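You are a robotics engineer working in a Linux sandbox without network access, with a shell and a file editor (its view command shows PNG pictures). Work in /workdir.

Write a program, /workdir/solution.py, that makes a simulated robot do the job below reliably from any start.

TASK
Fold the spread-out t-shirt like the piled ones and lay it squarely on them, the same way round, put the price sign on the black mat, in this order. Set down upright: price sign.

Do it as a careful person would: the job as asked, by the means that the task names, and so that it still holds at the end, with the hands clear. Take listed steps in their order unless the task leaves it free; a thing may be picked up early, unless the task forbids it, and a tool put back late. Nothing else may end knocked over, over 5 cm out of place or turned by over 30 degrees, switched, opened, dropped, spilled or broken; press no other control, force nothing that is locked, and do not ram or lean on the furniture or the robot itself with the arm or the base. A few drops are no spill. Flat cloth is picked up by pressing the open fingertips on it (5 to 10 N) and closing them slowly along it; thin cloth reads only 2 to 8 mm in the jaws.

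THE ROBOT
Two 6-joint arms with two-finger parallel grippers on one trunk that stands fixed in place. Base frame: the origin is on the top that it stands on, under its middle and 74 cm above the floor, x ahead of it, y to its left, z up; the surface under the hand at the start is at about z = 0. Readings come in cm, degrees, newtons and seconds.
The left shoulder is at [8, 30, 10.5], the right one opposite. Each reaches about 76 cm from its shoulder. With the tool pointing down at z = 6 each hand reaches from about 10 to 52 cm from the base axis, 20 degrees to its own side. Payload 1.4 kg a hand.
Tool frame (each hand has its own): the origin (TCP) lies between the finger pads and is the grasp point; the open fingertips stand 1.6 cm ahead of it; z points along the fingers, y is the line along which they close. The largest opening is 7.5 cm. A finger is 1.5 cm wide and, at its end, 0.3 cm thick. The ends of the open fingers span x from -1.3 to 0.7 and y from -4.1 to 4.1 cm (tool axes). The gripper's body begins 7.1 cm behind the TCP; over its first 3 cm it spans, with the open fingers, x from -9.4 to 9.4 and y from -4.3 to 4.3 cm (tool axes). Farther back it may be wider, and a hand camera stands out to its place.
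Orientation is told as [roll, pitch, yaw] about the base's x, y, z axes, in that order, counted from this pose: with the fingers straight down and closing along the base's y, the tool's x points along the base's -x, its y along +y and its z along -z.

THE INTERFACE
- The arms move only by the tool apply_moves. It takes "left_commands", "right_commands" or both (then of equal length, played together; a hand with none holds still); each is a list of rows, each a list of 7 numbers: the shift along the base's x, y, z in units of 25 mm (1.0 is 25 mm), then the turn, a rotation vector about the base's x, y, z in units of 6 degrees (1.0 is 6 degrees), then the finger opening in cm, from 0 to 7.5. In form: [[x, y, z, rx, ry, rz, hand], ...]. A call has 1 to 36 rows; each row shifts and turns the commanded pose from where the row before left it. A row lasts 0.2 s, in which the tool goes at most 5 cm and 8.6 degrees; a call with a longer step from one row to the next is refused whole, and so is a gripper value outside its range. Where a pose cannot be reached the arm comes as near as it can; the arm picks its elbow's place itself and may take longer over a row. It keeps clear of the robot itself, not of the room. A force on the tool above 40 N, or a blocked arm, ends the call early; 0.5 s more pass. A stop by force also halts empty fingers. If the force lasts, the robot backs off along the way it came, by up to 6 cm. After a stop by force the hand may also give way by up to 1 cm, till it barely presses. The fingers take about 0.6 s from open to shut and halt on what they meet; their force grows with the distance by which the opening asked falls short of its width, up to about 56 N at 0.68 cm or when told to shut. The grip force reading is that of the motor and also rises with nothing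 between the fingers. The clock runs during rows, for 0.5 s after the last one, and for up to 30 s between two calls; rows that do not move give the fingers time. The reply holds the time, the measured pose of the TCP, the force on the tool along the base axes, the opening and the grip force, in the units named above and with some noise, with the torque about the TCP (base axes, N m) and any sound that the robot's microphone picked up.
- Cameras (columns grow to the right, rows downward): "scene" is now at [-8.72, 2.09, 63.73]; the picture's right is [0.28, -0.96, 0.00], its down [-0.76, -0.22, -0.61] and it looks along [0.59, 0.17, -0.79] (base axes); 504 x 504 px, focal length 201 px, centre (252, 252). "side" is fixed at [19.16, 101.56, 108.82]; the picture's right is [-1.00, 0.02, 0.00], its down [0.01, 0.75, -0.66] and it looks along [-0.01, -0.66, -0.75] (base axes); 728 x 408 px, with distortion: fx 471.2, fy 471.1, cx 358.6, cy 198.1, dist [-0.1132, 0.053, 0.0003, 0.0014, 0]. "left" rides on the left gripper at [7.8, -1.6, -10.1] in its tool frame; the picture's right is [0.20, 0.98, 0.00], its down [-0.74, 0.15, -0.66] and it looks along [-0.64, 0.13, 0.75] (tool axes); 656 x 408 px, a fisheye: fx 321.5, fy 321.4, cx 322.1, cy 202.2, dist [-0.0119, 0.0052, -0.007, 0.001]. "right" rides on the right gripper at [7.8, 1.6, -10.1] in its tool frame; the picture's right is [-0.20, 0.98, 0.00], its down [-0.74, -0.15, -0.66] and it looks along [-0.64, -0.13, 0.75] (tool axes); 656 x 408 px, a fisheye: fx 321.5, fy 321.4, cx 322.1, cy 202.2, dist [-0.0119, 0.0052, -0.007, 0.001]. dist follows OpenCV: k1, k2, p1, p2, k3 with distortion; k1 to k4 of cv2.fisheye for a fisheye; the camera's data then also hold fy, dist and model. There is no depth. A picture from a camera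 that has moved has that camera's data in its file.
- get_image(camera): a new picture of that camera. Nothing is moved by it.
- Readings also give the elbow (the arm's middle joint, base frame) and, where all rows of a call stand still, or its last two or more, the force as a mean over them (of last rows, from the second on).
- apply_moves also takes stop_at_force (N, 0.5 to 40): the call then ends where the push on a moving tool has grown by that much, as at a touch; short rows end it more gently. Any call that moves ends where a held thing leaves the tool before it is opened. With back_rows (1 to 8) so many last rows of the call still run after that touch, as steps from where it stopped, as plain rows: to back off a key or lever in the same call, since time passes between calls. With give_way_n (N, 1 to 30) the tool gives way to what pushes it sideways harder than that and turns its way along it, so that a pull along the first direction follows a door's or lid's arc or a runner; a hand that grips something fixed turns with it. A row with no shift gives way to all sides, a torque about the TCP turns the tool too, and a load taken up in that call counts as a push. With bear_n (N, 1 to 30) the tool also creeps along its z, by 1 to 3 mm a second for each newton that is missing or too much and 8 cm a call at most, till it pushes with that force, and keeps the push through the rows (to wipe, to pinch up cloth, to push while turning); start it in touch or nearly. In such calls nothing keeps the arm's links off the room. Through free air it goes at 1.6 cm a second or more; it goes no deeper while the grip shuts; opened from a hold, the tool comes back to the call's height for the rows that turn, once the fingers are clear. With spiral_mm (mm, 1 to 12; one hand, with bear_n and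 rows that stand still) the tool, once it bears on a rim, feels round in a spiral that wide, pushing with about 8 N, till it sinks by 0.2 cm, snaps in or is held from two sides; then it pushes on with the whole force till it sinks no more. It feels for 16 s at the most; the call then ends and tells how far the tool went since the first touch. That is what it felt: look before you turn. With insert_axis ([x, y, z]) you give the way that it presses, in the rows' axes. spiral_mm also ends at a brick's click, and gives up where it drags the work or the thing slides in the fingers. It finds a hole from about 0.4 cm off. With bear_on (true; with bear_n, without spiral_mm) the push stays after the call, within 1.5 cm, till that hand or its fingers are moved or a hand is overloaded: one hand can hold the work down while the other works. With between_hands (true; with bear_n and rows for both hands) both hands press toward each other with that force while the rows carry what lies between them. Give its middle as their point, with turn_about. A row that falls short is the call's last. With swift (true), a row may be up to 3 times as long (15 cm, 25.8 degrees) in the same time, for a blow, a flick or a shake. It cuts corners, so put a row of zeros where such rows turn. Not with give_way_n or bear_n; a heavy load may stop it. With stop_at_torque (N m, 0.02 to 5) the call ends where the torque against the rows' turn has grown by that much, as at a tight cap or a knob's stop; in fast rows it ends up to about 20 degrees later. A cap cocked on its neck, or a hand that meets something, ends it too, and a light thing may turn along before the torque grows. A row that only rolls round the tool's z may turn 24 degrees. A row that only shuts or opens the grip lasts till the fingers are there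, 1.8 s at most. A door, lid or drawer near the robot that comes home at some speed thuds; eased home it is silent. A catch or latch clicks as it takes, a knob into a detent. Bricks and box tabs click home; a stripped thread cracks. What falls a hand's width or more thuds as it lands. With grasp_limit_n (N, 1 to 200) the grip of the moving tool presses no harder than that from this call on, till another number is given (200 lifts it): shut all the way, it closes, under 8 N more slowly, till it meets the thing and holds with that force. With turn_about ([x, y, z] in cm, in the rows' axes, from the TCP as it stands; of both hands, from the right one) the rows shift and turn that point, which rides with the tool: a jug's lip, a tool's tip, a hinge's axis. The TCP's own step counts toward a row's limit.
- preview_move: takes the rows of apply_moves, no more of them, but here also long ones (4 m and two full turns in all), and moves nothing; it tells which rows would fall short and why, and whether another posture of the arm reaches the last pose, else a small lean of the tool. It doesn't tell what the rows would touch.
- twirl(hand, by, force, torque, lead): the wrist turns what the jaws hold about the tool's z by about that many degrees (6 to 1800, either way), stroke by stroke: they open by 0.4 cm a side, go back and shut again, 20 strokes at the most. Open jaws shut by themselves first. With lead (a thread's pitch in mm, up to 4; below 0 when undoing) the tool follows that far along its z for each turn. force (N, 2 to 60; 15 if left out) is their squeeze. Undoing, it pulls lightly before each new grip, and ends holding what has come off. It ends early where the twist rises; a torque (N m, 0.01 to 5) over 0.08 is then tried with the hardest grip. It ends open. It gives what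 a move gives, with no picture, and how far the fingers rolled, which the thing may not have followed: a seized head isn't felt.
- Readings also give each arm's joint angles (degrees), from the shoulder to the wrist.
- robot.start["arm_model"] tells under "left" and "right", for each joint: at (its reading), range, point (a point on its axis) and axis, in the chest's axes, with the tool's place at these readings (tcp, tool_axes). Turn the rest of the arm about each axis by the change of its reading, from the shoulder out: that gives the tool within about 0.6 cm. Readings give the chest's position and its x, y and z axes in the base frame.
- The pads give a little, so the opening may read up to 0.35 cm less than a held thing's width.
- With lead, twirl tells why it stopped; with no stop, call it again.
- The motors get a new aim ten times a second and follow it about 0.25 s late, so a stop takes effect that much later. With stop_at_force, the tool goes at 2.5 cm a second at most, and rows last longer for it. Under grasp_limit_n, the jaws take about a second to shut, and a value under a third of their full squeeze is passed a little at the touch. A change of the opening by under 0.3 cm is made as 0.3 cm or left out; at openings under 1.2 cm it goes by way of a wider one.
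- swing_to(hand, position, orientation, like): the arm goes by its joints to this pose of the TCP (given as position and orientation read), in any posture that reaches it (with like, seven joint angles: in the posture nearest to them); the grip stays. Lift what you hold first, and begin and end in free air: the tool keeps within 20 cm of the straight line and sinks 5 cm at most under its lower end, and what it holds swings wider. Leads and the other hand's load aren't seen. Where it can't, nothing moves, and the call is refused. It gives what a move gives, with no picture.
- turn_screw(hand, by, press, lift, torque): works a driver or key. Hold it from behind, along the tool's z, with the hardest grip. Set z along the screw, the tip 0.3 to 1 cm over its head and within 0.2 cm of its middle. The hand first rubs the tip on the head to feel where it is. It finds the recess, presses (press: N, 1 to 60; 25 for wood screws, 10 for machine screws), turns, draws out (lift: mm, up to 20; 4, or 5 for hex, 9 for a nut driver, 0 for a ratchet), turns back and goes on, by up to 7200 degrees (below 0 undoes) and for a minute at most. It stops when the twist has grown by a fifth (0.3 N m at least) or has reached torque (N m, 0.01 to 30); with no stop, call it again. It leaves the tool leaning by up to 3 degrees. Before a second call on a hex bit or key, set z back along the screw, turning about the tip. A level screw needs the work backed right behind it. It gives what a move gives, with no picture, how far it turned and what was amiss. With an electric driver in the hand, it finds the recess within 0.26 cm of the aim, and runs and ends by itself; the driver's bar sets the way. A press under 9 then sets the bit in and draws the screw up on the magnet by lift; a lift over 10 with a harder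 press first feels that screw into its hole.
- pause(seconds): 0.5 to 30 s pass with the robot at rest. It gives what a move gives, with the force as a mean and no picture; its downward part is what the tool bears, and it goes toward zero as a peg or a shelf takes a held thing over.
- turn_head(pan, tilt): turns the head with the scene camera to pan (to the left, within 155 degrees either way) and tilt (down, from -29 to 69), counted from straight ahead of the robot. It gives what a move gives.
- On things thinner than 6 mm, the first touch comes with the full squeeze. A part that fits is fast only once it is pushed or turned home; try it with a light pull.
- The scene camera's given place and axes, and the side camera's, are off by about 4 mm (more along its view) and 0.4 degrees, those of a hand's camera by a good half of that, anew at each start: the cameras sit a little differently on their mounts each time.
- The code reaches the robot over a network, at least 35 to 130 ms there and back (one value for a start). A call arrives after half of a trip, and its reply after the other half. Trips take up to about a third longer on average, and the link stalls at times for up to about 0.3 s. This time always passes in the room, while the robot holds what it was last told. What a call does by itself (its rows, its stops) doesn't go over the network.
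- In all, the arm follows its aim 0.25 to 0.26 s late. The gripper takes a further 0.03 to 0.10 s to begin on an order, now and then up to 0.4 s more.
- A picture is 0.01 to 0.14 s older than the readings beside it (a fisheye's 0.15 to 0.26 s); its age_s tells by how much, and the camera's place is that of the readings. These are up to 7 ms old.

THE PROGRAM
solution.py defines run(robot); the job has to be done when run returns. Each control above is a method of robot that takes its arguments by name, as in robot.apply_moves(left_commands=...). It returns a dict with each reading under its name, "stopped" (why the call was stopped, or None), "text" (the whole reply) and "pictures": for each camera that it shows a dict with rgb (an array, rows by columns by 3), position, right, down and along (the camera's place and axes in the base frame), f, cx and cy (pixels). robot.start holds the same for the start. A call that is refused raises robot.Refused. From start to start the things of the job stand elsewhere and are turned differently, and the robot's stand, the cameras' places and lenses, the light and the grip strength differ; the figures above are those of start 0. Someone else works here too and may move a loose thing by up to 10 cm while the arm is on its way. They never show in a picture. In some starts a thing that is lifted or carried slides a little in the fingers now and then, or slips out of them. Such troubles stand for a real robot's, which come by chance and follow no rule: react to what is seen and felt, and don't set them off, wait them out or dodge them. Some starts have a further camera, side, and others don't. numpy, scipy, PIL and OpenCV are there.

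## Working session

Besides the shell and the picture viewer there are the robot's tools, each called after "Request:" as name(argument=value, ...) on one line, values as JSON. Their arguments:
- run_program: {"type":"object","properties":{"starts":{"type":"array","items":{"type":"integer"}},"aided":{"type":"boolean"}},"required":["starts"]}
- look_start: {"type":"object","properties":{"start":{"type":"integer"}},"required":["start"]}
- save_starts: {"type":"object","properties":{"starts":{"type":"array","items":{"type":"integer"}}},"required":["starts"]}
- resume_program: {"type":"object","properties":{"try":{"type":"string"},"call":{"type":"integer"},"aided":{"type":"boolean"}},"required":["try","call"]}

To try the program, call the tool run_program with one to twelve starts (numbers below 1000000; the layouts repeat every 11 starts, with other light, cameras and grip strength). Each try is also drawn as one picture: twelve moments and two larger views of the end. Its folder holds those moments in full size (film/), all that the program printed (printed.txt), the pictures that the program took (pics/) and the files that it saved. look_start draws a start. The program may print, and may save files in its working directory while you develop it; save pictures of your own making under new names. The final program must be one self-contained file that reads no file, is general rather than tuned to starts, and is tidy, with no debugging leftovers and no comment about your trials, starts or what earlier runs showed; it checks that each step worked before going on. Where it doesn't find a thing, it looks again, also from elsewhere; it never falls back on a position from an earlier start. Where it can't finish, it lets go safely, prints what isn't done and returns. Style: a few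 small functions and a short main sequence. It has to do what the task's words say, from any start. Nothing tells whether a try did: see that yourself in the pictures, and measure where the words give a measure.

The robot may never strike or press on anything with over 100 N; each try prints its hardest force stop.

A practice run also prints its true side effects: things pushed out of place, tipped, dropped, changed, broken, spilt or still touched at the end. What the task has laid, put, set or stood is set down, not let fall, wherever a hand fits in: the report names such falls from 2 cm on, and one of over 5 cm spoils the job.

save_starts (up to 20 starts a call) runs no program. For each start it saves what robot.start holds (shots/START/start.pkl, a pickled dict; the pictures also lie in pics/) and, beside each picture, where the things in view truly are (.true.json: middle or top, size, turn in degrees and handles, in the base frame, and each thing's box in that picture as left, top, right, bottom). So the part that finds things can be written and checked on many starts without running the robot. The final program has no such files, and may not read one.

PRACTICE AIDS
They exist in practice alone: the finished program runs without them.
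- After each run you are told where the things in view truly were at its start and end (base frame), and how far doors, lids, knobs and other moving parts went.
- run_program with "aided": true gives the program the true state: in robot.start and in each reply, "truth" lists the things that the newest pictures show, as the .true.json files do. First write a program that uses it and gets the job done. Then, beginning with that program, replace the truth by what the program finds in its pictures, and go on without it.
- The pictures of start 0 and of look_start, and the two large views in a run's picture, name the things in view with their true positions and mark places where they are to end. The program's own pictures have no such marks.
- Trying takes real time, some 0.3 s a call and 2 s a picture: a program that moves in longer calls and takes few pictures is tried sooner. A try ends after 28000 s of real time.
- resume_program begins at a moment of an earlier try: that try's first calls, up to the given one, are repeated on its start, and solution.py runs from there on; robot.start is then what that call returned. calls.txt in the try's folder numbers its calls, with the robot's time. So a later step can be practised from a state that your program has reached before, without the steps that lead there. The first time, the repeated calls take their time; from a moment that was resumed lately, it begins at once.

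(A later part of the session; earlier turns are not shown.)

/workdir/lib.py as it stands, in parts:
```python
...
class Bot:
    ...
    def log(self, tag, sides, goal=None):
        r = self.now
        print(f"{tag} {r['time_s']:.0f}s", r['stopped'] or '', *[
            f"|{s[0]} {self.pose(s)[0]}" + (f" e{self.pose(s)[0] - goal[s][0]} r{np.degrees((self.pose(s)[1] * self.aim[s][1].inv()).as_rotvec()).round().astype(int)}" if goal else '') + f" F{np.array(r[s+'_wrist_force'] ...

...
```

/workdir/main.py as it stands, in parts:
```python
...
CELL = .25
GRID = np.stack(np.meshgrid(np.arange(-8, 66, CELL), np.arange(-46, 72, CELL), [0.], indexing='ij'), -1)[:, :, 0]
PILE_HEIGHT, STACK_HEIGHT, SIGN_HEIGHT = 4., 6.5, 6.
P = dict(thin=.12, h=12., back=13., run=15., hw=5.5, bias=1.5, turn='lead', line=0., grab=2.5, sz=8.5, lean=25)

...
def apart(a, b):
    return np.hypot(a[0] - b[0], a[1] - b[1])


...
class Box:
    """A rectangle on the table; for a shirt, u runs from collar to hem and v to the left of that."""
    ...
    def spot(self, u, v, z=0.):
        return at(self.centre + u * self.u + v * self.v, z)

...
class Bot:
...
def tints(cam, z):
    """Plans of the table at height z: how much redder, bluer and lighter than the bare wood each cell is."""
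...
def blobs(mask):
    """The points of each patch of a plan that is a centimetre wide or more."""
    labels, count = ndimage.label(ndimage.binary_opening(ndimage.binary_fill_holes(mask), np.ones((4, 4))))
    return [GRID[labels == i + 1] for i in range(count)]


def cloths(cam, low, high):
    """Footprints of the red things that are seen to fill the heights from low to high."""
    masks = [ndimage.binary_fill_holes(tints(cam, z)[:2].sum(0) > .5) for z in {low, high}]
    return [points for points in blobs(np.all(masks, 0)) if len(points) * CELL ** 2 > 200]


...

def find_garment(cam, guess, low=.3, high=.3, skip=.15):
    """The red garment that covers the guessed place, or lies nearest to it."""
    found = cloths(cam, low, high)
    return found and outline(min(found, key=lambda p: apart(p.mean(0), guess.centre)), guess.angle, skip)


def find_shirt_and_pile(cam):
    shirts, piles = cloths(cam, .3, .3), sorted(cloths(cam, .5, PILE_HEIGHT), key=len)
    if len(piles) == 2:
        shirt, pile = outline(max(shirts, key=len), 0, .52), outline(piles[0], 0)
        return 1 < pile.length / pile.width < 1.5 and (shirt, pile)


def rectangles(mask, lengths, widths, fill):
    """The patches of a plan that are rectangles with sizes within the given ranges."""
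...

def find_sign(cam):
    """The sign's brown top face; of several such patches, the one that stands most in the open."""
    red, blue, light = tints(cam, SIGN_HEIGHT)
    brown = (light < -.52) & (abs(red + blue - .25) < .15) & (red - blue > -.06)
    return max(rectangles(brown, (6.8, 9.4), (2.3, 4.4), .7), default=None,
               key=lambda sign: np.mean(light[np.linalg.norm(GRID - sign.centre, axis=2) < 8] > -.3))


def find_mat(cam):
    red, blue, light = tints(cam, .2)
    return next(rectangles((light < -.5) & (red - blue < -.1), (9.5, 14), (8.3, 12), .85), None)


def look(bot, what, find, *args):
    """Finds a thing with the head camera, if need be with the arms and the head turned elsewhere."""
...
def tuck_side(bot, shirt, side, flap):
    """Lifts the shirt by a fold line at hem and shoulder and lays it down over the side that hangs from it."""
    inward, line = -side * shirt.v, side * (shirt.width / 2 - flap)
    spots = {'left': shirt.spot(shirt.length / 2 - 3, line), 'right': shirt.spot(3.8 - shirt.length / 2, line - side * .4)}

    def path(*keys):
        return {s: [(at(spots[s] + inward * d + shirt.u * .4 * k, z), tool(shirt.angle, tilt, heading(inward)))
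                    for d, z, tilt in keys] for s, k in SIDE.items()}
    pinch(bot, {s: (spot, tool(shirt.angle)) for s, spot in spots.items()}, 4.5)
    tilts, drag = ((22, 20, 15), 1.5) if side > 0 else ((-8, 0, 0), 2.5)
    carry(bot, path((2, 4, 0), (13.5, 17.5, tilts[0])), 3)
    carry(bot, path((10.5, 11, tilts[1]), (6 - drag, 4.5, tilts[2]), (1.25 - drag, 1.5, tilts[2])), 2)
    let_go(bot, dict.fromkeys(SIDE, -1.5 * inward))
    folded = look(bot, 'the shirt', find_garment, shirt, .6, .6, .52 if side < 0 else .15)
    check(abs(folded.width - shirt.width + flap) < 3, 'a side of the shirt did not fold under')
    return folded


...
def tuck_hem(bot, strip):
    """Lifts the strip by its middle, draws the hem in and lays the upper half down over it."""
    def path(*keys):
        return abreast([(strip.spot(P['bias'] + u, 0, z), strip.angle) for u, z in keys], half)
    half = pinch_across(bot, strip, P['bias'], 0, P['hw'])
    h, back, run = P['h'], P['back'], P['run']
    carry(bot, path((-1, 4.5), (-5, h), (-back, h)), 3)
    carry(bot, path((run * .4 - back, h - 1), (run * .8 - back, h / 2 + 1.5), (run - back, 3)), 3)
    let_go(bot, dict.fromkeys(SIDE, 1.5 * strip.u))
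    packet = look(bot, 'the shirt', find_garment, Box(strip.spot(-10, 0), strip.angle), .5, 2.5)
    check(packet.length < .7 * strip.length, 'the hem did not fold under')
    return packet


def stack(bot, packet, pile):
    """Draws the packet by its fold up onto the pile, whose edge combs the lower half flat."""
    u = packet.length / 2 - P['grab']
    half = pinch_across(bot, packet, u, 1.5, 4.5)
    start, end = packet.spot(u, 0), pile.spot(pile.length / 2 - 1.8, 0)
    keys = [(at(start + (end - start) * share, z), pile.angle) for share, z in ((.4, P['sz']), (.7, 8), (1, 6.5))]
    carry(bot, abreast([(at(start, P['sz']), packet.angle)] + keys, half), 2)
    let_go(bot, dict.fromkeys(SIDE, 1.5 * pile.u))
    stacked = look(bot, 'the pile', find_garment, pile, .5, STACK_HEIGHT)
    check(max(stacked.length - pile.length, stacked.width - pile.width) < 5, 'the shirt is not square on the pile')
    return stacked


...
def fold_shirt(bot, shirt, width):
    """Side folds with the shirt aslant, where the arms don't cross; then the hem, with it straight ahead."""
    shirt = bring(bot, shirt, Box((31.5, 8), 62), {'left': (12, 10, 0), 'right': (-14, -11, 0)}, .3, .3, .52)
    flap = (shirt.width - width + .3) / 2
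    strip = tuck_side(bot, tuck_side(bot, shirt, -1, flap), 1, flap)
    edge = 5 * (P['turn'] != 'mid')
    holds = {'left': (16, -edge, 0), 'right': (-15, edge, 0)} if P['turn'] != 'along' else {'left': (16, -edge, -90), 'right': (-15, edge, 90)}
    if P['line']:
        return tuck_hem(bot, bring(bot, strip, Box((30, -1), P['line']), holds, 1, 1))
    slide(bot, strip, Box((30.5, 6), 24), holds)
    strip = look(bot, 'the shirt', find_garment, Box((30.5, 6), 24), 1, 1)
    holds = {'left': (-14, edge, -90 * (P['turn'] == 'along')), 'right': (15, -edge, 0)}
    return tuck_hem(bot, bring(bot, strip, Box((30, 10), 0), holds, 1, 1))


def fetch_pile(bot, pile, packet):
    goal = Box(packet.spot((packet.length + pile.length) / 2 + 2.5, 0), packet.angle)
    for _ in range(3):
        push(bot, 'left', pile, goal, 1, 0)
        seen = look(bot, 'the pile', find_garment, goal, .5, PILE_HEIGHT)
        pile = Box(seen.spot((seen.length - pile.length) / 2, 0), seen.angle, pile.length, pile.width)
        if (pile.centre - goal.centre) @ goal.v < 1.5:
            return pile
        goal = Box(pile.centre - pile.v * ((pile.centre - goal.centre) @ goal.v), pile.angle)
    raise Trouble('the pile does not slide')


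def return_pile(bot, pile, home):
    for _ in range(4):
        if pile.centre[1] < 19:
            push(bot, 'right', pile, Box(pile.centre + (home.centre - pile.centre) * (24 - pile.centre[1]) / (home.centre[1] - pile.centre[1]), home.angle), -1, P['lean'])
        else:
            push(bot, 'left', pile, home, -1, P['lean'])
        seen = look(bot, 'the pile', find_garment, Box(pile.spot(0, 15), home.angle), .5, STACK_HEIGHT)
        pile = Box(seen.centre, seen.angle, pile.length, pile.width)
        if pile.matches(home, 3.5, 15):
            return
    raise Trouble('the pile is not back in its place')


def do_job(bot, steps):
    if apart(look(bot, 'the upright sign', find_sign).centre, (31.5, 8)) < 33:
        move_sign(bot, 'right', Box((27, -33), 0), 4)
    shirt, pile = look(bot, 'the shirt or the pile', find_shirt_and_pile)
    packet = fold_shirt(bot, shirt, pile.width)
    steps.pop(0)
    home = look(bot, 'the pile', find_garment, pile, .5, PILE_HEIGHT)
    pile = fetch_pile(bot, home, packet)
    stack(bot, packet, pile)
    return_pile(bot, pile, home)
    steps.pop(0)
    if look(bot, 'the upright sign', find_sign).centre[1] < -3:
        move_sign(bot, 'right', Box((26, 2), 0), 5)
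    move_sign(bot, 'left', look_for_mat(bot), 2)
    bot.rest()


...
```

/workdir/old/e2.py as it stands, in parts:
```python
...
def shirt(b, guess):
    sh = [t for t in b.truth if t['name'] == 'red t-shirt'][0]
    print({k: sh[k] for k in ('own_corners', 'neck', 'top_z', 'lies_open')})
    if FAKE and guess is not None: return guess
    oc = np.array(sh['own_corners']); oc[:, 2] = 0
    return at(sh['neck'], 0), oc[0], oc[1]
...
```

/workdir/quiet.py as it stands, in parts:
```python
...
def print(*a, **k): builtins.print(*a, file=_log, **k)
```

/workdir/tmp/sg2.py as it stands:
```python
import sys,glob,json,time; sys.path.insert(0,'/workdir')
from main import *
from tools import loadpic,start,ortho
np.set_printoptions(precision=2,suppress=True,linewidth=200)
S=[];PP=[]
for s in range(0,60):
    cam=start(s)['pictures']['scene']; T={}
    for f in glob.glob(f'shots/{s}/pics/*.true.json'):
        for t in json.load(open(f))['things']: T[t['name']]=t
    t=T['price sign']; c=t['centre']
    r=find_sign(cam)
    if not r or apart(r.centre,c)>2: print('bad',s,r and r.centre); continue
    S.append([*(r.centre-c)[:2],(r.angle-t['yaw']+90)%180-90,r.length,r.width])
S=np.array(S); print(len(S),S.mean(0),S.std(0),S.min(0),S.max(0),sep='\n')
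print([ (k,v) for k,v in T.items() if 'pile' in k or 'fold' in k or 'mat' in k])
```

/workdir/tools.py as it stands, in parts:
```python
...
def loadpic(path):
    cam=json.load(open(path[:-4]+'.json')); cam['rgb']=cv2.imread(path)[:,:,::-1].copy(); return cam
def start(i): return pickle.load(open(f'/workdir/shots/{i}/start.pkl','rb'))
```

View /workdir/tmp/z.png

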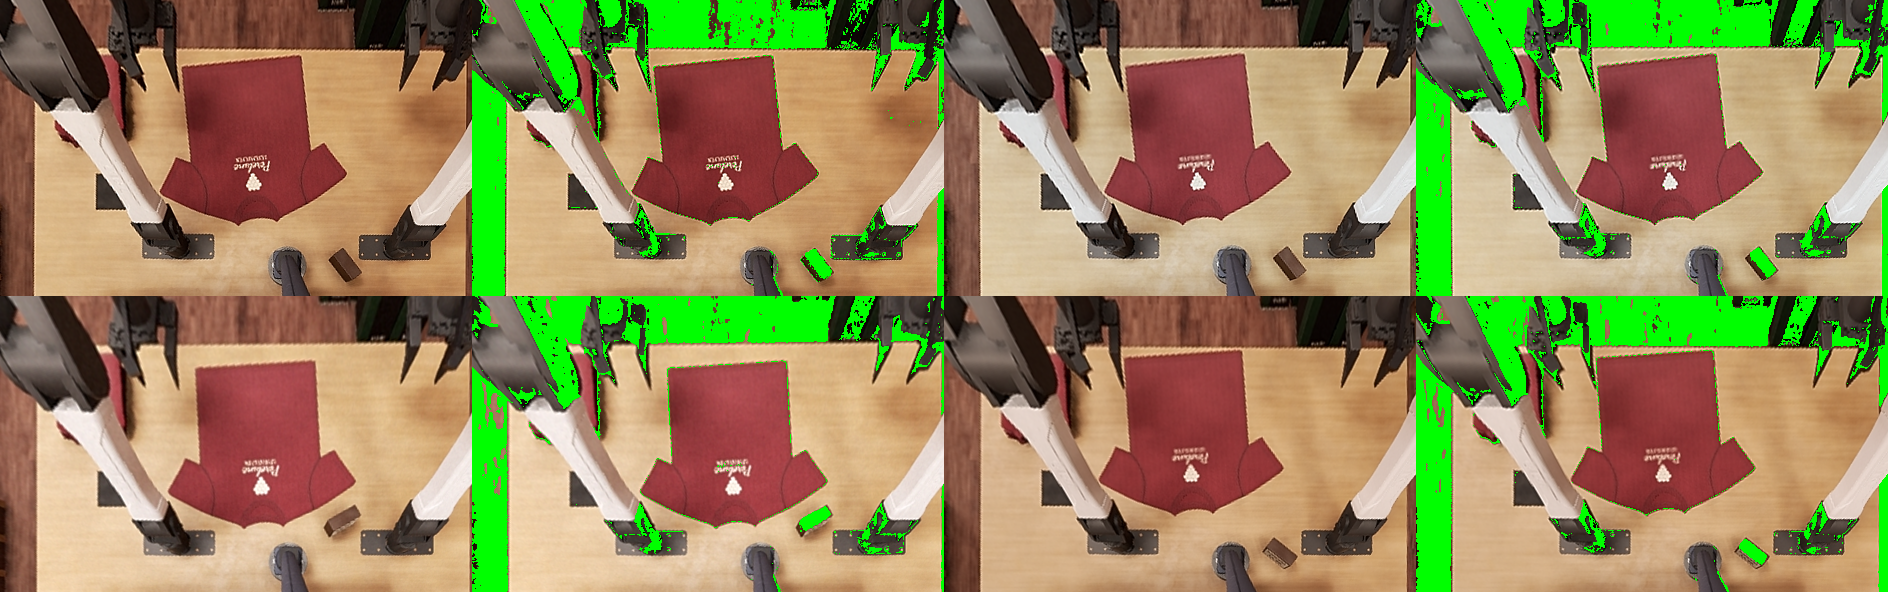

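```bash
cd /workdir && sed -i 's/ndimage.binary_opening(ndimage.binary_fill_holes(mask), np.ones((4, 4)))/ndimage.binary_opening(ndimage.median_filter(mask, 3), np.ones((4, 4)))/; s/brown = (light < -.52)/brown = (light < -.45)/' main.py && python3 tmp/sg2.py | head -8 | cut -c1-150; cat > tmp/pl.py <<'EOF'
import sys,glob,json,time,re; sys.path.insert(0,'/workdir')
from main import *
from tools import loadpic,start,ortho
np.set_printoptions(precision=1,suppress=True,linewidth=200)
for lo,hi in ((.5,4),(1.5,3.2),(1,3),(2,2),(2,3)):
  R=[[],[]]
  for d in sorted(glob.glob('runs/018_start*')):
    L=[l for l in open(d+'/log.txt')]
    ps=sorted(glob.glob(d+'/pics/*scene.png'))
    if len(ps)<8: continue
    P_=[l.strip() for l in L if l.startswith('    [')]
    top=eval(P_[-4].split(']')[0]+']'); yaw=float(P_[-4].split(']')[1].split()[0])-90
    for k,(q,g,T) in enumerate(((ps[-4],Box((44,52),0),Box((44.2,52.2),1)),(ps[-2],Box((46,10),0),Box(top,yaw)))):
        b=find_garment(loadpic(q),g,lo,hi)
        if b.length<30: R[k].append([*(b.centre-T.centre)[:2],b.angle-T.angle,b.length,b.width])
  for r in R: print(lo,hi,len(r),np.mean(r,0),np.std(r,0))
EOF
python3 tmp/pl.py
```

```text
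bad 23 [ 51.62 -31.16   0.  ]
59
[-0.28  0.19  0.6   7.87  3.28]
[0.33 0.36 1.64 0.28 0.26]
[-1.05 -0.81 -3.54  7.38  2.61]
[0.5  0.81 6.04 8.83 3.96]
[('black mat', {'name': 'black mat', 'top': [21.0, 47.0, 0.2], 'size': [11.6, 10.0], 'yaw': 90.0}), ('folded red t-shirt', {'name': 'folded red t-shir
0.5 4 11 [-0.7  0.2  1.  20.  15.5] [0.6 0.7 0.7 0.3 0.2]
0.5 4 3 [-0.5 -0.1  1.4 20.2 17. ] [0.4 0.3 0.5 0.2 0.1]
1.5 3.2 11 [-0.6  0.3  1.2 21.6 17. ] [0.6 0.7 0.5 0.4 0.2]
1.5 3.2 3 [-0.4 -0.   0.9 21.9 17.2] [0.4 0.3 0.1 0.2 0.1]
1 3 11 [-0.3  0.5  1.2 21.5 16.8] [0.6 0.7 0.6 0.3 0.2]
1 3 3 [-0.2  0.1  1.1 21.9 17.3] [0.4 0.3 0.2 0.2 0.1]
2 2 11 [-0.1  0.7  1.3 23.3 18.4] [0.6 0.7 0.6 0.4 0.2]
2 2 3 [ 0.   0.1  1.2 23.7 17.7] [0.4 0.4 0.4 0.2 0.1]
2 3 11 [-0.7  0.2  1.3 22.2 17.5] [0.6 0.7 0.6 0.4 0.2]
2 3 3 [-0.5  0.   1.3 22.6 17.4] [0.4 0.3 0.2 0.2 0.1]
```

```bash
cd /workdir && python3 - <<'EOF'
s=open('main.py').read()
def rep(a,b,n=1):
    global s
    assert s.count(a)>=1,a
    s=s.replace(a,b)
rep("brown = (light < -.45)","brown = (light < -.55)")
rep("PILE_HEIGHT, STACK_HEIGHT, SIGN_HEIGHT = 4., 6.5, 6.\n","FLAT, STRIP, PACKET, PILE, STACK = (.3,), (1.,), (1., 2.), (2., 3.), (2., 5.5)\nSIGN_HEIGHT = 6.\n")
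rep('''def cloths(cam, low, high):
    """Footprints of the red things that are seen to fill the heights from low to high."""
    masks = [ndimage.binary_fill_holes(tints(cam, z)[:2].sum(0) > .5) for z in {low, high}]
    return [points for points in blobs(np.all(masks, 0)) if len(points) * CELL ** 2 > 200]
''','''def cloths(cam, heights, region=True):
    """Footprints of the red things in a region that are seen to fill the given heights."""
    masks = [ndimage.binary_fill_holes(tints(cam, z)[:2].sum(0) > .5) for z in heights]
    return [points for points in blobs(np.all(masks, 0) & region) if len(points) * CELL ** 2 > 200]
''')
rep('''def find_garment(cam, guess, low=.3, high=.3, skip=.15):
    """The red garment that covers the guessed place, or lies nearest to it."""
    found = cloths(cam, low, high)
''','''def find_garment(cam, guess, heights, skip=.15, region=True):
    """The red garment that lies nearest to the guessed place."""
    found = cloths(cam, heights, region)
''')
rep("shirts, piles = cloths(cam, .3, .3), sorted(cloths(cam, .5, PILE_HEIGHT), key=len)","shirts, piles = cloths(cam, FLAT), sorted(cloths(cam, PILE), key=len)")
rep("find_garment, shirt, .6, .6, .52 if side < 0 else .15)","find_garment, shirt, *((FLAT, .52) if side < 0 else (STRIP,)))")
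rep("strip.angle), .5, 2.5)","strip.angle), PACKET)")
rep("find_garment, pile, .5, STACK_HEIGHT)","find_garment, pile, STACK)")
rep("}, .3, .3, .52)","}, FLAT, .52)")
rep("holds, 1, 1))","holds, STRIP))")
rep("24), 1, 1)","24), STRIP)")
rep("home.angle), .5, STACK_HEIGHT)","home.angle), STACK)")
rep("pile, .5, PILE_HEIGHT)","pile, PILE)")
rep("""        seen = look(bot, 'the pile', find_garment, goal, .5, PILE_HEIGHT)
""","""        seen = look(bot, 'the pile', find_garment, goal, PILE, 0, (GRID - goal.spot(2 - pile.length / 2, 0)) @ goal.u > 0)
""")
rep("flap = (shirt.width - width + .3) / 2","flap = (shirt.width - width - P['wide']) / 2")
rep("sz=8.5, lean=25)","sz=8.5, lean=25, wide=.5)")
open('main.py','w').write(s)
EOF
python3 tmp/sg2.py | head -3 | cut -c1-100; cat kin.py | head -70; sed -n 1,200p runs/018_start5/log.txt | cut -c1-170 | grep -v corners | head -50
```

```text
bad 1 [20.8  36.77  0.  ]
bad 23 [ 51.62 -31.16   0.  ]
58
import numpy as np
from scipy.spatial.transform import Rotation as Rot
from scipy.optimize import least_squares
from tools import start
M=start(0)['arm_model']
DOWN=np.diag([-1.,1,-1])
def fk(side,q,links=False):
    m=M[side]; R=np.eye(3); t=np.zeros(3); pts=[]
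    for i in range(7):
        pts.append(R@np.array(m['point'][i])+t+[0,0,10.5])
        a=np.array(m['axis'][i],float)
        if not a.any(): continue
        Ri=Rot.from_rotvec(a/np.linalg.norm(a)*np.radians(q[i]-m['at'][i])).as_matrix(); p=np.array(m['point'][i])
        t=t+R@(p-Ri@p); R=R@Ri
    P=R@np.array(m['tcp'])+t+[0,0,10.5]; A=R@np.array(m['tool_axes']).T
    return (P,A,pts) if links else (P,A)
def ori(r,p,y): return Rot.from_euler('xyz',[r,p,y],degrees=True).as_matrix()@DOWN
def ik(side,P,A,q0=None):
    m=M[side]; idx=[0,1,3,4,5,6]; rg=np.array(m['range'])[idx]
    def f(v):
        q=np.zeros(7); q[idx]=v; p,a=fk(side,q)
        return np.r_[p-P,Rot.from_matrix(a@A.T).as_rotvec()*20]
    if q0 is None:
        q0=np.array(m['at']); b=np.degrees(np.arctan2(P[1]-m['point'][0][1],P[0]-6)); q0[0]=-b if side=='left' else b
    r=least_squares(f,np.clip(np.array(q0)[idx],rg[:,0]+.1,rg[:,1]-.1),bounds=(rg[:,0],rg[:,1]))
    q=np.zeros(7); q[idx]=r.x
    return q,np.linalg.norm(r.fun)
def capsules(side,q):
    P,A,p=fk(side,q,True)
    rad=p[1]-p[0]; rad[2]=0; rad/=np.linalg.norm(rad); lat=np.array([-rad[1],rad[0],0])
    f=p[4]-p[3]; f/=np.linalg.norm(f); n=np.cross(f,lat)
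    top=p[3]+n*5.8+f*1.5
    d5=p[5]-p[6]; w=p[5]-p[4]
    ax5=Rot.from_rotvec(-lat*np.radians(25.2)).apply(w)/np.linalg.norm(w)*0+np.cross(A[:,2],lat)*0
    # joint 5 axis lies in the arm's plane
    e=w/np.linalg.norm(w); ax5=Rot.from_rotvec(-lat*np.radians(62.0)).apply(e)
    x,y,z=A.T
    return dict(upper=(p[1],p[3],4.),elbow=(p[3],top,4.),fore=(top,p[4],3.8),wrist=(p[4],p[5]-ax5*4,3.8),motor=(p[5]-ax5*4,p[5]+ax5*4,3.5),
        hand=(p[5]-ax5*4,P-z*9,3.3),body=(P-z*8.6-x*6,P-z*8.6-x*1.5,3.5),cam=(P-z*11,P-z*10.1+x*7.8,1.8),fing=(P-z*6,P,2.))
def segd(a,b,c,d):
    t=np.linspace(0,1,12)[:,None]; A=a+(b-a)*t; B=c+(d-c)*t
    return np.linalg.norm(A[:,None]-B[None],axis=2).min()
def clearance(ql,qr):
    L,R=capsules('left',ql),capsules('right',qr)
    return min((round(segd(a[0],a[1],b[0],b[1])-a[2]-b[2],1),i,j) for i,a in L.items() for j,b in R.items())
def ikt(side,tip,R):
    A=R.as_matrix(); return ik(side,np.array(tip)-A[:,2]*1.6,A)
def check(l,r,tag=''):
    ql,el=ikt('left',*l); qr,er=ikt('right',*r)
    print(tag,'err %.1f %.1f'%(el,er),'clear',clearance(ql,qr),ql[[0,1,3,4,5,6]].round(),qr[[0,1,3,4,5,6]].round())
    return ql,qr
{'width': 4.5, 'taut': 0.4, 'drag': 1.5, 'H': 17.5, 'taper': 0.4, 'inset': 2.4, 'hw': 6.5, 'hf': 6, 'bias': 1.5, 'h': 13, 'back': 6, 'speed': 3.0, 'grab': 2.5, 'more': 0,
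away 1s  |l [28.3 42.1 11.8] e[ 0.3  0.1 -0.2] r[0 0 1] F[3 2 3] g7.50 |r [ 34.  -32.6  11.9] e[ 0.   0.4 -0.1] r[ 1  1 -1] F[5 0 3] g7.50
    [44.2, 52.2, 3.1] 91.0 0
    [43.1, 52.9, 1.0] 89.0 0
away 2s  |l [28.2 42.2 11.8] e[ 0.2  0.2 -0.2] r[0 0 0] F[4 2 2] g7.50 |r [ 34.2 -32.7  11.8] e[ 0.2  0.3 -0.2] r[1 1 0] F[5 1 2] g7.50
<[32.6 12.8] a=2.0 44.9x33.2>
    [44.2, 52.2, 3.1] 91.0 0
    [43.1, 52.9, 1.0] 89.0 0
down 5s  |l [43.4 23.   1.1] e[-0.8  0.1  0.6] r[0 2 0] F[1 1 1] g6.00 |r [18.2  0.3  1.2] e[-0.7 -0.8  0.7] r[-1  1  1] F[0 0 1] g6.00
spin 9s  |l [30.6 22.9  0.5] e[1.6 0.1 1.1] r[ 0 -3 -2] F[4 2 8] g6.00 |r [33.8 -9.5  0.2] e[-1.   0.6  0.5] r[ 2  1 -2] F[-6 -2  4] g6.00
up 10s  |l [29.6 23.   8.3] e[ 0.5  0.1 -0.7] r[ 0 -1  0] F[ 0  1 -2] g6.00 |r [35.1 -9.3  7.9] e[ 0.3  0.8 -1.1] r[1 0 0] F[ 0  1 -2] g6.00
away 12s  |l [28.2 41.9 12. ] e[ 0.2 -0.1 -0. ] r[1 0 3] F[-4 -1 -3] g6.00 |r [ 34.6 -32.6  11.5] e[ 0.6  0.4 -0.5] r[ 0  0 -1] F[4 0 0] g6.00
<[32.  8.] a=57.6 44.2x33.2>
    [44.2, 52.2, 3.1] 91.0 0
    [43.1, 52.9, 1.0] 89.0 0
hover 14s  |r [ 29.2 -12.6   4.2] e[-0.4 -0.3  0.7] r[0 1 0] F[0 0 2] g4.50 |l [49.8 19.2  4.2] e[-0.3  0.1  0.7] r[ 0  0 -1] F[0 1 1] g4.50
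touch 15s  |r [ 30.  -11.9   0.9] e[0.4 0.4 0.1] r[1 0 0] F[0 0 2] g4.50 |l [50.4 19.   1.1] e[ 0.4 -0.1  0.3] r[ 0 -1 -1] F[0 0 2] g4.50
pinch 40s  |r [ 30.4 -12.    0.2] F[1 1 9] g0.33 |l [50.8 18.7  0.1] F[ 6  0 10] g0.21
lift 43s  |r [17.9 -4.9 16.5] e[-0.1  0.5 -1. ] r[1 1 1] F[ 0 -1 -2] g0.33 |l [39.2 26.6 16.1] e[ 0.3 -0.1 -1.4] r[1 0 0] F[ 4 -2  5] g0.18
lay 46s  |r [ 30.6 -13.    1.7] e[0.1 0.3 0.2] r[ 0 -1  0] F[-1  1  3] g0.33 |l [51.1 18.6  0.7] e[-0.3 -0.1 -0.8] r[-1  0 -1] F[-10   2  -1] g0.21
off 48s  |r [ 31.9 -13.9   8.2] e[ 0.2  0.2 -1.3] r[0 0 0] F[ 0  1 -3] g2.52 |l [52.8 18.   7.5] e[ 0.2 -0.  -2. ] r[0 0 0] F[ 0  0 -1] g2.49
away 50s  |l [28.8 42.  10.6] e[ 0.8  0.  -1.4] r[ 0 -1  2] F[4 2 1] g2.49 |r [ 34.  -33.2  11.6] e[-0.  -0.2 -0.4] r[-1  0  0] F[-5  1 -3] g2.52
<[31.2  7.6] a=57.9 43.8x25.0>
    [44.2, 52.2, 3.1] 91.0 0
    [43.1, 52.9, 1.0] 89.0 0
hover 52s  |r [17.  -5.5  3.8] e[-0.5 -0.3  0.3] r[0 0 1] F[ 0 -2  1] g4.53 |l [36.3 26.3  2.7] e[-0.6 -0.1 -0.8] r[-1  1 -1] F[0 2 1] g4.50
touch 53s  |r [17.5 -4.8  0.7] e[-0.   0.4 -0.1] r[1 0 0] F[-1  1  2] g4.53 |l [37.6 26.3  1.1] e[ 0.7 -0.   0.3] r[-1 -1 -1] F[ 0 -1  2] g4.50
pinch 60s  |r [17.7 -4.6  0.4] F[-1  1  9] g0.33 |l [38.  26.1  0.2] F[0 0 8] g0.30
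lift 62s  |r [ 27.9 -12.1  16.1] e[-0.9  0.7 -1.4] r[1 2 0] F[-2  0 -3] g0.33 |l [48.3 20.1 17. ] e[-0.2  0.5 -0.5] r[ 1 -1  0] F[-8  0 -3] g0.30
lay 65s  |r [17.4 -5.4  2. ] e[0.3 0.  0.5] r[0 0 0] F[1 0 2] g0.33 |l [36.8 26.5  1. ] e[-0.  -0.3 -0.5] r[0 1 1] F[ 5 -1  0] g0.30
off 67s  |r [16.  -4.3  8.5] e[ 0.2  0.4 -1. ] r[ 0 -1  0] F[ 1  1 -2] g2.55 |l [36.1 27.6  8.2] e[ 0.5 -0.1 -1.3] r[0 0 0] F[-1 -2 -3] g2.49
away 69s  |l [28.1 41.5 11.3] e[ 0.1 -0.5 -0.7] r[-1 -1  1] F[-4 -3 -3] g2.49 |r [ 34.1 -33.3  11.6] e[ 0.1 -0.3 -0.4] r[-2 -2 -1] F[-4  0 -3] g2.55
<[33.   5.9] a=59.4 43.5x18.0>
    [44.2, 52.2, 3.1] 91.0 0
    [43.1, 52.9, 1.0] 89.0 0
down 72s  |l [39.5 18.   1.4] e[-0.7  0.  -0.1] r[ 0  1 -1] F[0 0 2] g7.47 |r [25.3 -6.8  1.7] e[-0.6 -0.7  0.2] r[-1  1  0] F[0 0 2] g7.47
spin 75s  |l [38.6 14.9  0.5] e[1.  0.4 0.7] r[ 0 -1  1] F[7 0 7] g7.47 |r [21.2 -6.9  0.7] e[0.8 0.7 0.8] r[ 2 -1  0] F[5 3 6] g7.44
up 76s  |l [38.5 14.8  8.4] e[ 0.8  0.2 -0.6] r[ 0 -1  0] F[ 1  0 -2] g7.47 |r [20.8 -7.3  8.6] e[ 0.4  0.3 -0.4] r[0 0 0] F[ 0  0 -2] g7.47
away 78s  |l [28.1 42.2 12.1] e[0.1 0.2 0.1] r[1 0 1] F[-4 -3 -3] g7.47 |r [ 33.7 -33.3  12. ] e[-0.3 -0.3 -0. ] r[-1  0 -1] F[-6  1 -4] g7.47
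<[30.1  4. ] a=54.2 43.5x18.0>
    [44.2, 52.2, 3.1] 91.0 0
    [43.1, 52.9, 1.0] 89.0 0
hover 82s  |l [24.7 10.   3.6] e[-0.5  0.5  0.1] r[1 2 0] F[-1  1  2] g6.48 |r [36.6  0.5  4.7] e[-0.3 -0.6  1.2] r[-1 -1 -1] F[0 0 2] g6.45
touch 84s  |l [25.6  8.9  1.2] e[ 0.5 -0.6  0.4] r[0 0 0] F[1 1 3] g6.48 |r [37.2  1.2  1. ] e[0.3 0.2 0.2] r[ 0 -1  0] F[-1  0  2] g6.45
pinch 95s  |l [27.4  7.1  0.3] F[-1  1  9] g0.63 |r [37.7  1.9  0.5] F[2 1 8] g0.63
lift 97s  |l [22.6  3.8 12. ] e[ 0.3 -0.3 -1. ] r[-2  0 -1] F[ 0  4 -3] g0.60 |r [32.8 -3.1 11.7] e[ 0.1  0.3 -1.3] r[ 0 -1  0] F[4 4 4] g0.42
lay 100s  |l [30.7 16.5  2.1] e[-0.4  0.3 -0.9] r[1 1 1] F[ 0 -2  3] g0.60 |r [40.9  7.7  1.9] e[-0.5 -1.1 -1.1] r[-2  1  0] F[-8 -8 -2] g0.42
off 102s  |l [32.7 17.2  9.7] e[ 0.8 -0.2 -1.3] r[ 0 -1  0] F[ 1  0 -3] g2.49 |r [42.3  9.5  9. ] e[-0.  -0.5 -2. ] r[-1  1  0] F[4 3 1] g2.52
away 106s  |l [28.2 41.7 10.7] e[ 0.2 -0.3 -1.3] r[ 0 -1 -1] F[-5 -3 -4] g2.49 |r [ 33.8 -33.   10.5] e[-0.2  0.  -1.5] r[1 0 1] F[-1  0  0] g2.52
<[30.2  5.1] a=51.2 24.9x18.9>
```

```bash
cd /workdir && cat > tmp/sg5.py <<'EOF'
import sys,glob,json,time; sys.path.insert(0,'/workdir')
from main import *
from tools import loadpic,start,ortho
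np.set_printoptions(precision=2,suppress=True,linewidth=200)
def truth(s):
    for f in glob.glob(f'shots/{s}/pics/*.true.json'):
        for t in json.load(open(f))['things']:
            if t['name']=='price sign': return t['centre']
items=[(s,start(s)['pictures']['scene']) for s in range(60)]
for d in sorted(glob.glob('runs/018_start*')):
    for p in sorted(glob.glob(d+'/pics/*scene.png'))[1::2]: items.append((int(d.split('start')[1]),loadpic(p)))
TP=[];FP=[];miss=0
for s,cam in items:
    c=truth(s)
    red, blue, light = tints(cam, SIGN_HEIGHT)
    brown = (light < -.5) & (abs(red + blue - .25) < .15) & (red - blue > -.06)
    got=0
    for b in rectangles(brown,(6.8,9.4),(2.3,4.4),.7):
        u,v=abs((GRID-b.centre)@b.u),abs((GRID-b.centre)@b.v)
        core=(u<3.2)&(v<1.); ring=(u<5.2)&(v<2.8)&~((u<4.5)&(v<2.1))
        f=[np.std(light[core]),np.median(light[core]),np.nanpercentile(light[ring],75),np.mean(light[np.hypot(u,v)<8]>-.3),np.std((red-blue)[core])]
        if apart(b.centre,c)<2: TP.append(f); got=1
        else: FP.append([*f,s,*b.centre[:2]])
    if not got: miss+=1; print('miss',s,end=' ')
TP=np.array(TP); print(len(items),TP.min(0),TP.max(0),sep='\n'); print(np.array(FP))
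EOF
python3 tmp/sg5.py
```

```text
127
[ 0.05 -0.98 -0.28  0.48  0.02]
[ 0.09 -0.64 -0.03  0.78  0.05]
[[  0.14  -1.41  -1.38   0.     0.05   5.    61.12 -44.5 ]
 [  0.01  -0.53   0.05   0.64   0.01  11.    21.6   37.2 ]
 [  0.01  -0.53   0.07   0.64   0.01  15.    21.17  37.12]
 [  0.69  -1.87  -0.08   0.67   0.2   23.    51.62 -31.16]
 [  0.68  -0.92  -1.15   0.14   0.18  33.    58.88  32.62]
 [  0.29  -1.39  -0.84   0.21   0.06  37.    40.62  59.5 ]
 [  0.14  -1.54  -0.96   0.19   0.04  40.    42.    59.12]
 [  0.29  -1.46  -0.68   0.27   0.08  44.    39.88  56.62]
 [  0.06  -1.52  -1.54   0.     0.11  49.    61.62 -44.75]
 [  0.15  -1.91  -1.41   0.     0.08  49.    62.42  36.01]
 [  0.26  -1.65  -1.15   0.     0.04  50.    62.48 -41.91]
 [  0.27  -1.94  -1.5    0.     0.14  53.    61.38 -44.75]
 [  0.5   -2.12  -0.89   0.35   0.17  55.     7.22  26.9 ]
 [  0.68  -1.5   -1.14   0.13   0.19  55.    58.62  33.25]
 [  0.4   -2.09  -0.41   0.04   0.19  56.    59.5   70.  ]
 [  0.03  -0.54  -0.17   0.62   0.04   0.    19.22  42.9 ]
 [  0.54  -1.78  -0.06   0.61   0.17   1.    41.38 -33.25]
 [  0.03  -0.54  -0.16   0.62   0.04   1.    18.38  43.25]
 [  0.09  -0.56  -0.47   0.     0.04  10.    62.29  63.23]
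 [  0.05  -0.55  -0.48   0.     0.03  10.    62.29  63.09]
 [  0.18  -2.61  -1.6    0.11   0.06  10.    59.   -31.12]
 [  0.22  -1.23  -0.09   0.14   0.17   2.    43.58  46.85]
 [  0.03  -0.59  -0.09   0.68   0.05   2.    18.38  40.04]
 [  0.11  -1.51  -0.06   0.53   0.09   2.     6.49  31.85]
 [  0.05  -0.56  -0.02   0.68   0.05   4.    19.58  42.48]
 [  0.07  -0.56  -0.02   0.58   0.04   5.    15.82  38.33]
 [  0.2   -1.47  -1.15   0.     0.04   7.    56.   -44.25]
 [  0.27  -0.95  -0.27   0.11   0.16   8.    43.06  49.81]
 [  0.24  -1.32  -1.02   0.     0.03   9.    55.88 -44.38]]
```

```bash
cd /workdir && python3 - <<'EOF'
s=open('main.py').read()
a=s.index('def find_sign(cam):'); b=s.index('def find_mat(cam):')
new='''def find_sign(cam):
    """The sign's brown top face: of all such patches, the one that is darker than a shadow and stands in the open."""
    def likeness(sign):
        distance = np.linalg.norm(GRID - sign.centre, axis=2)
        return np.mean(light[distance < 8] > -.3) + np.mean(light[distance < 1.2] < -.62)
    red, blue, light = tints(cam, SIGN_HEIGHT)
    brown = (abs(light + .87) < .38) & (abs(red + blue - .25) < .15) & (red - blue > -.06)
    return max((sign for sign in rectangles(brown, (6.8, 9.4), (2.3, 4.4), .7) if likeness(sign) > .9),
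               key=likeness, default=None)


'''
s=s[:a]+new+s[b:]
open('main.py','w').write(s)
t=open('tmp/sg5.py').read()
t=t[:t.index('TP=[]')]+'''
bad=0
for s,cam in items:
    r=find_sign(cam)
    if not r or apart(r.centre,truth(s))>2: print('bad',s,r and r.centre)
print(len(items))
'''
open('tmp/sg6.py','w').write(t)
EOF
python3 tmp/sg6.py
```

```text
bad 8 [19.64 40.98  0.  ]
127
```

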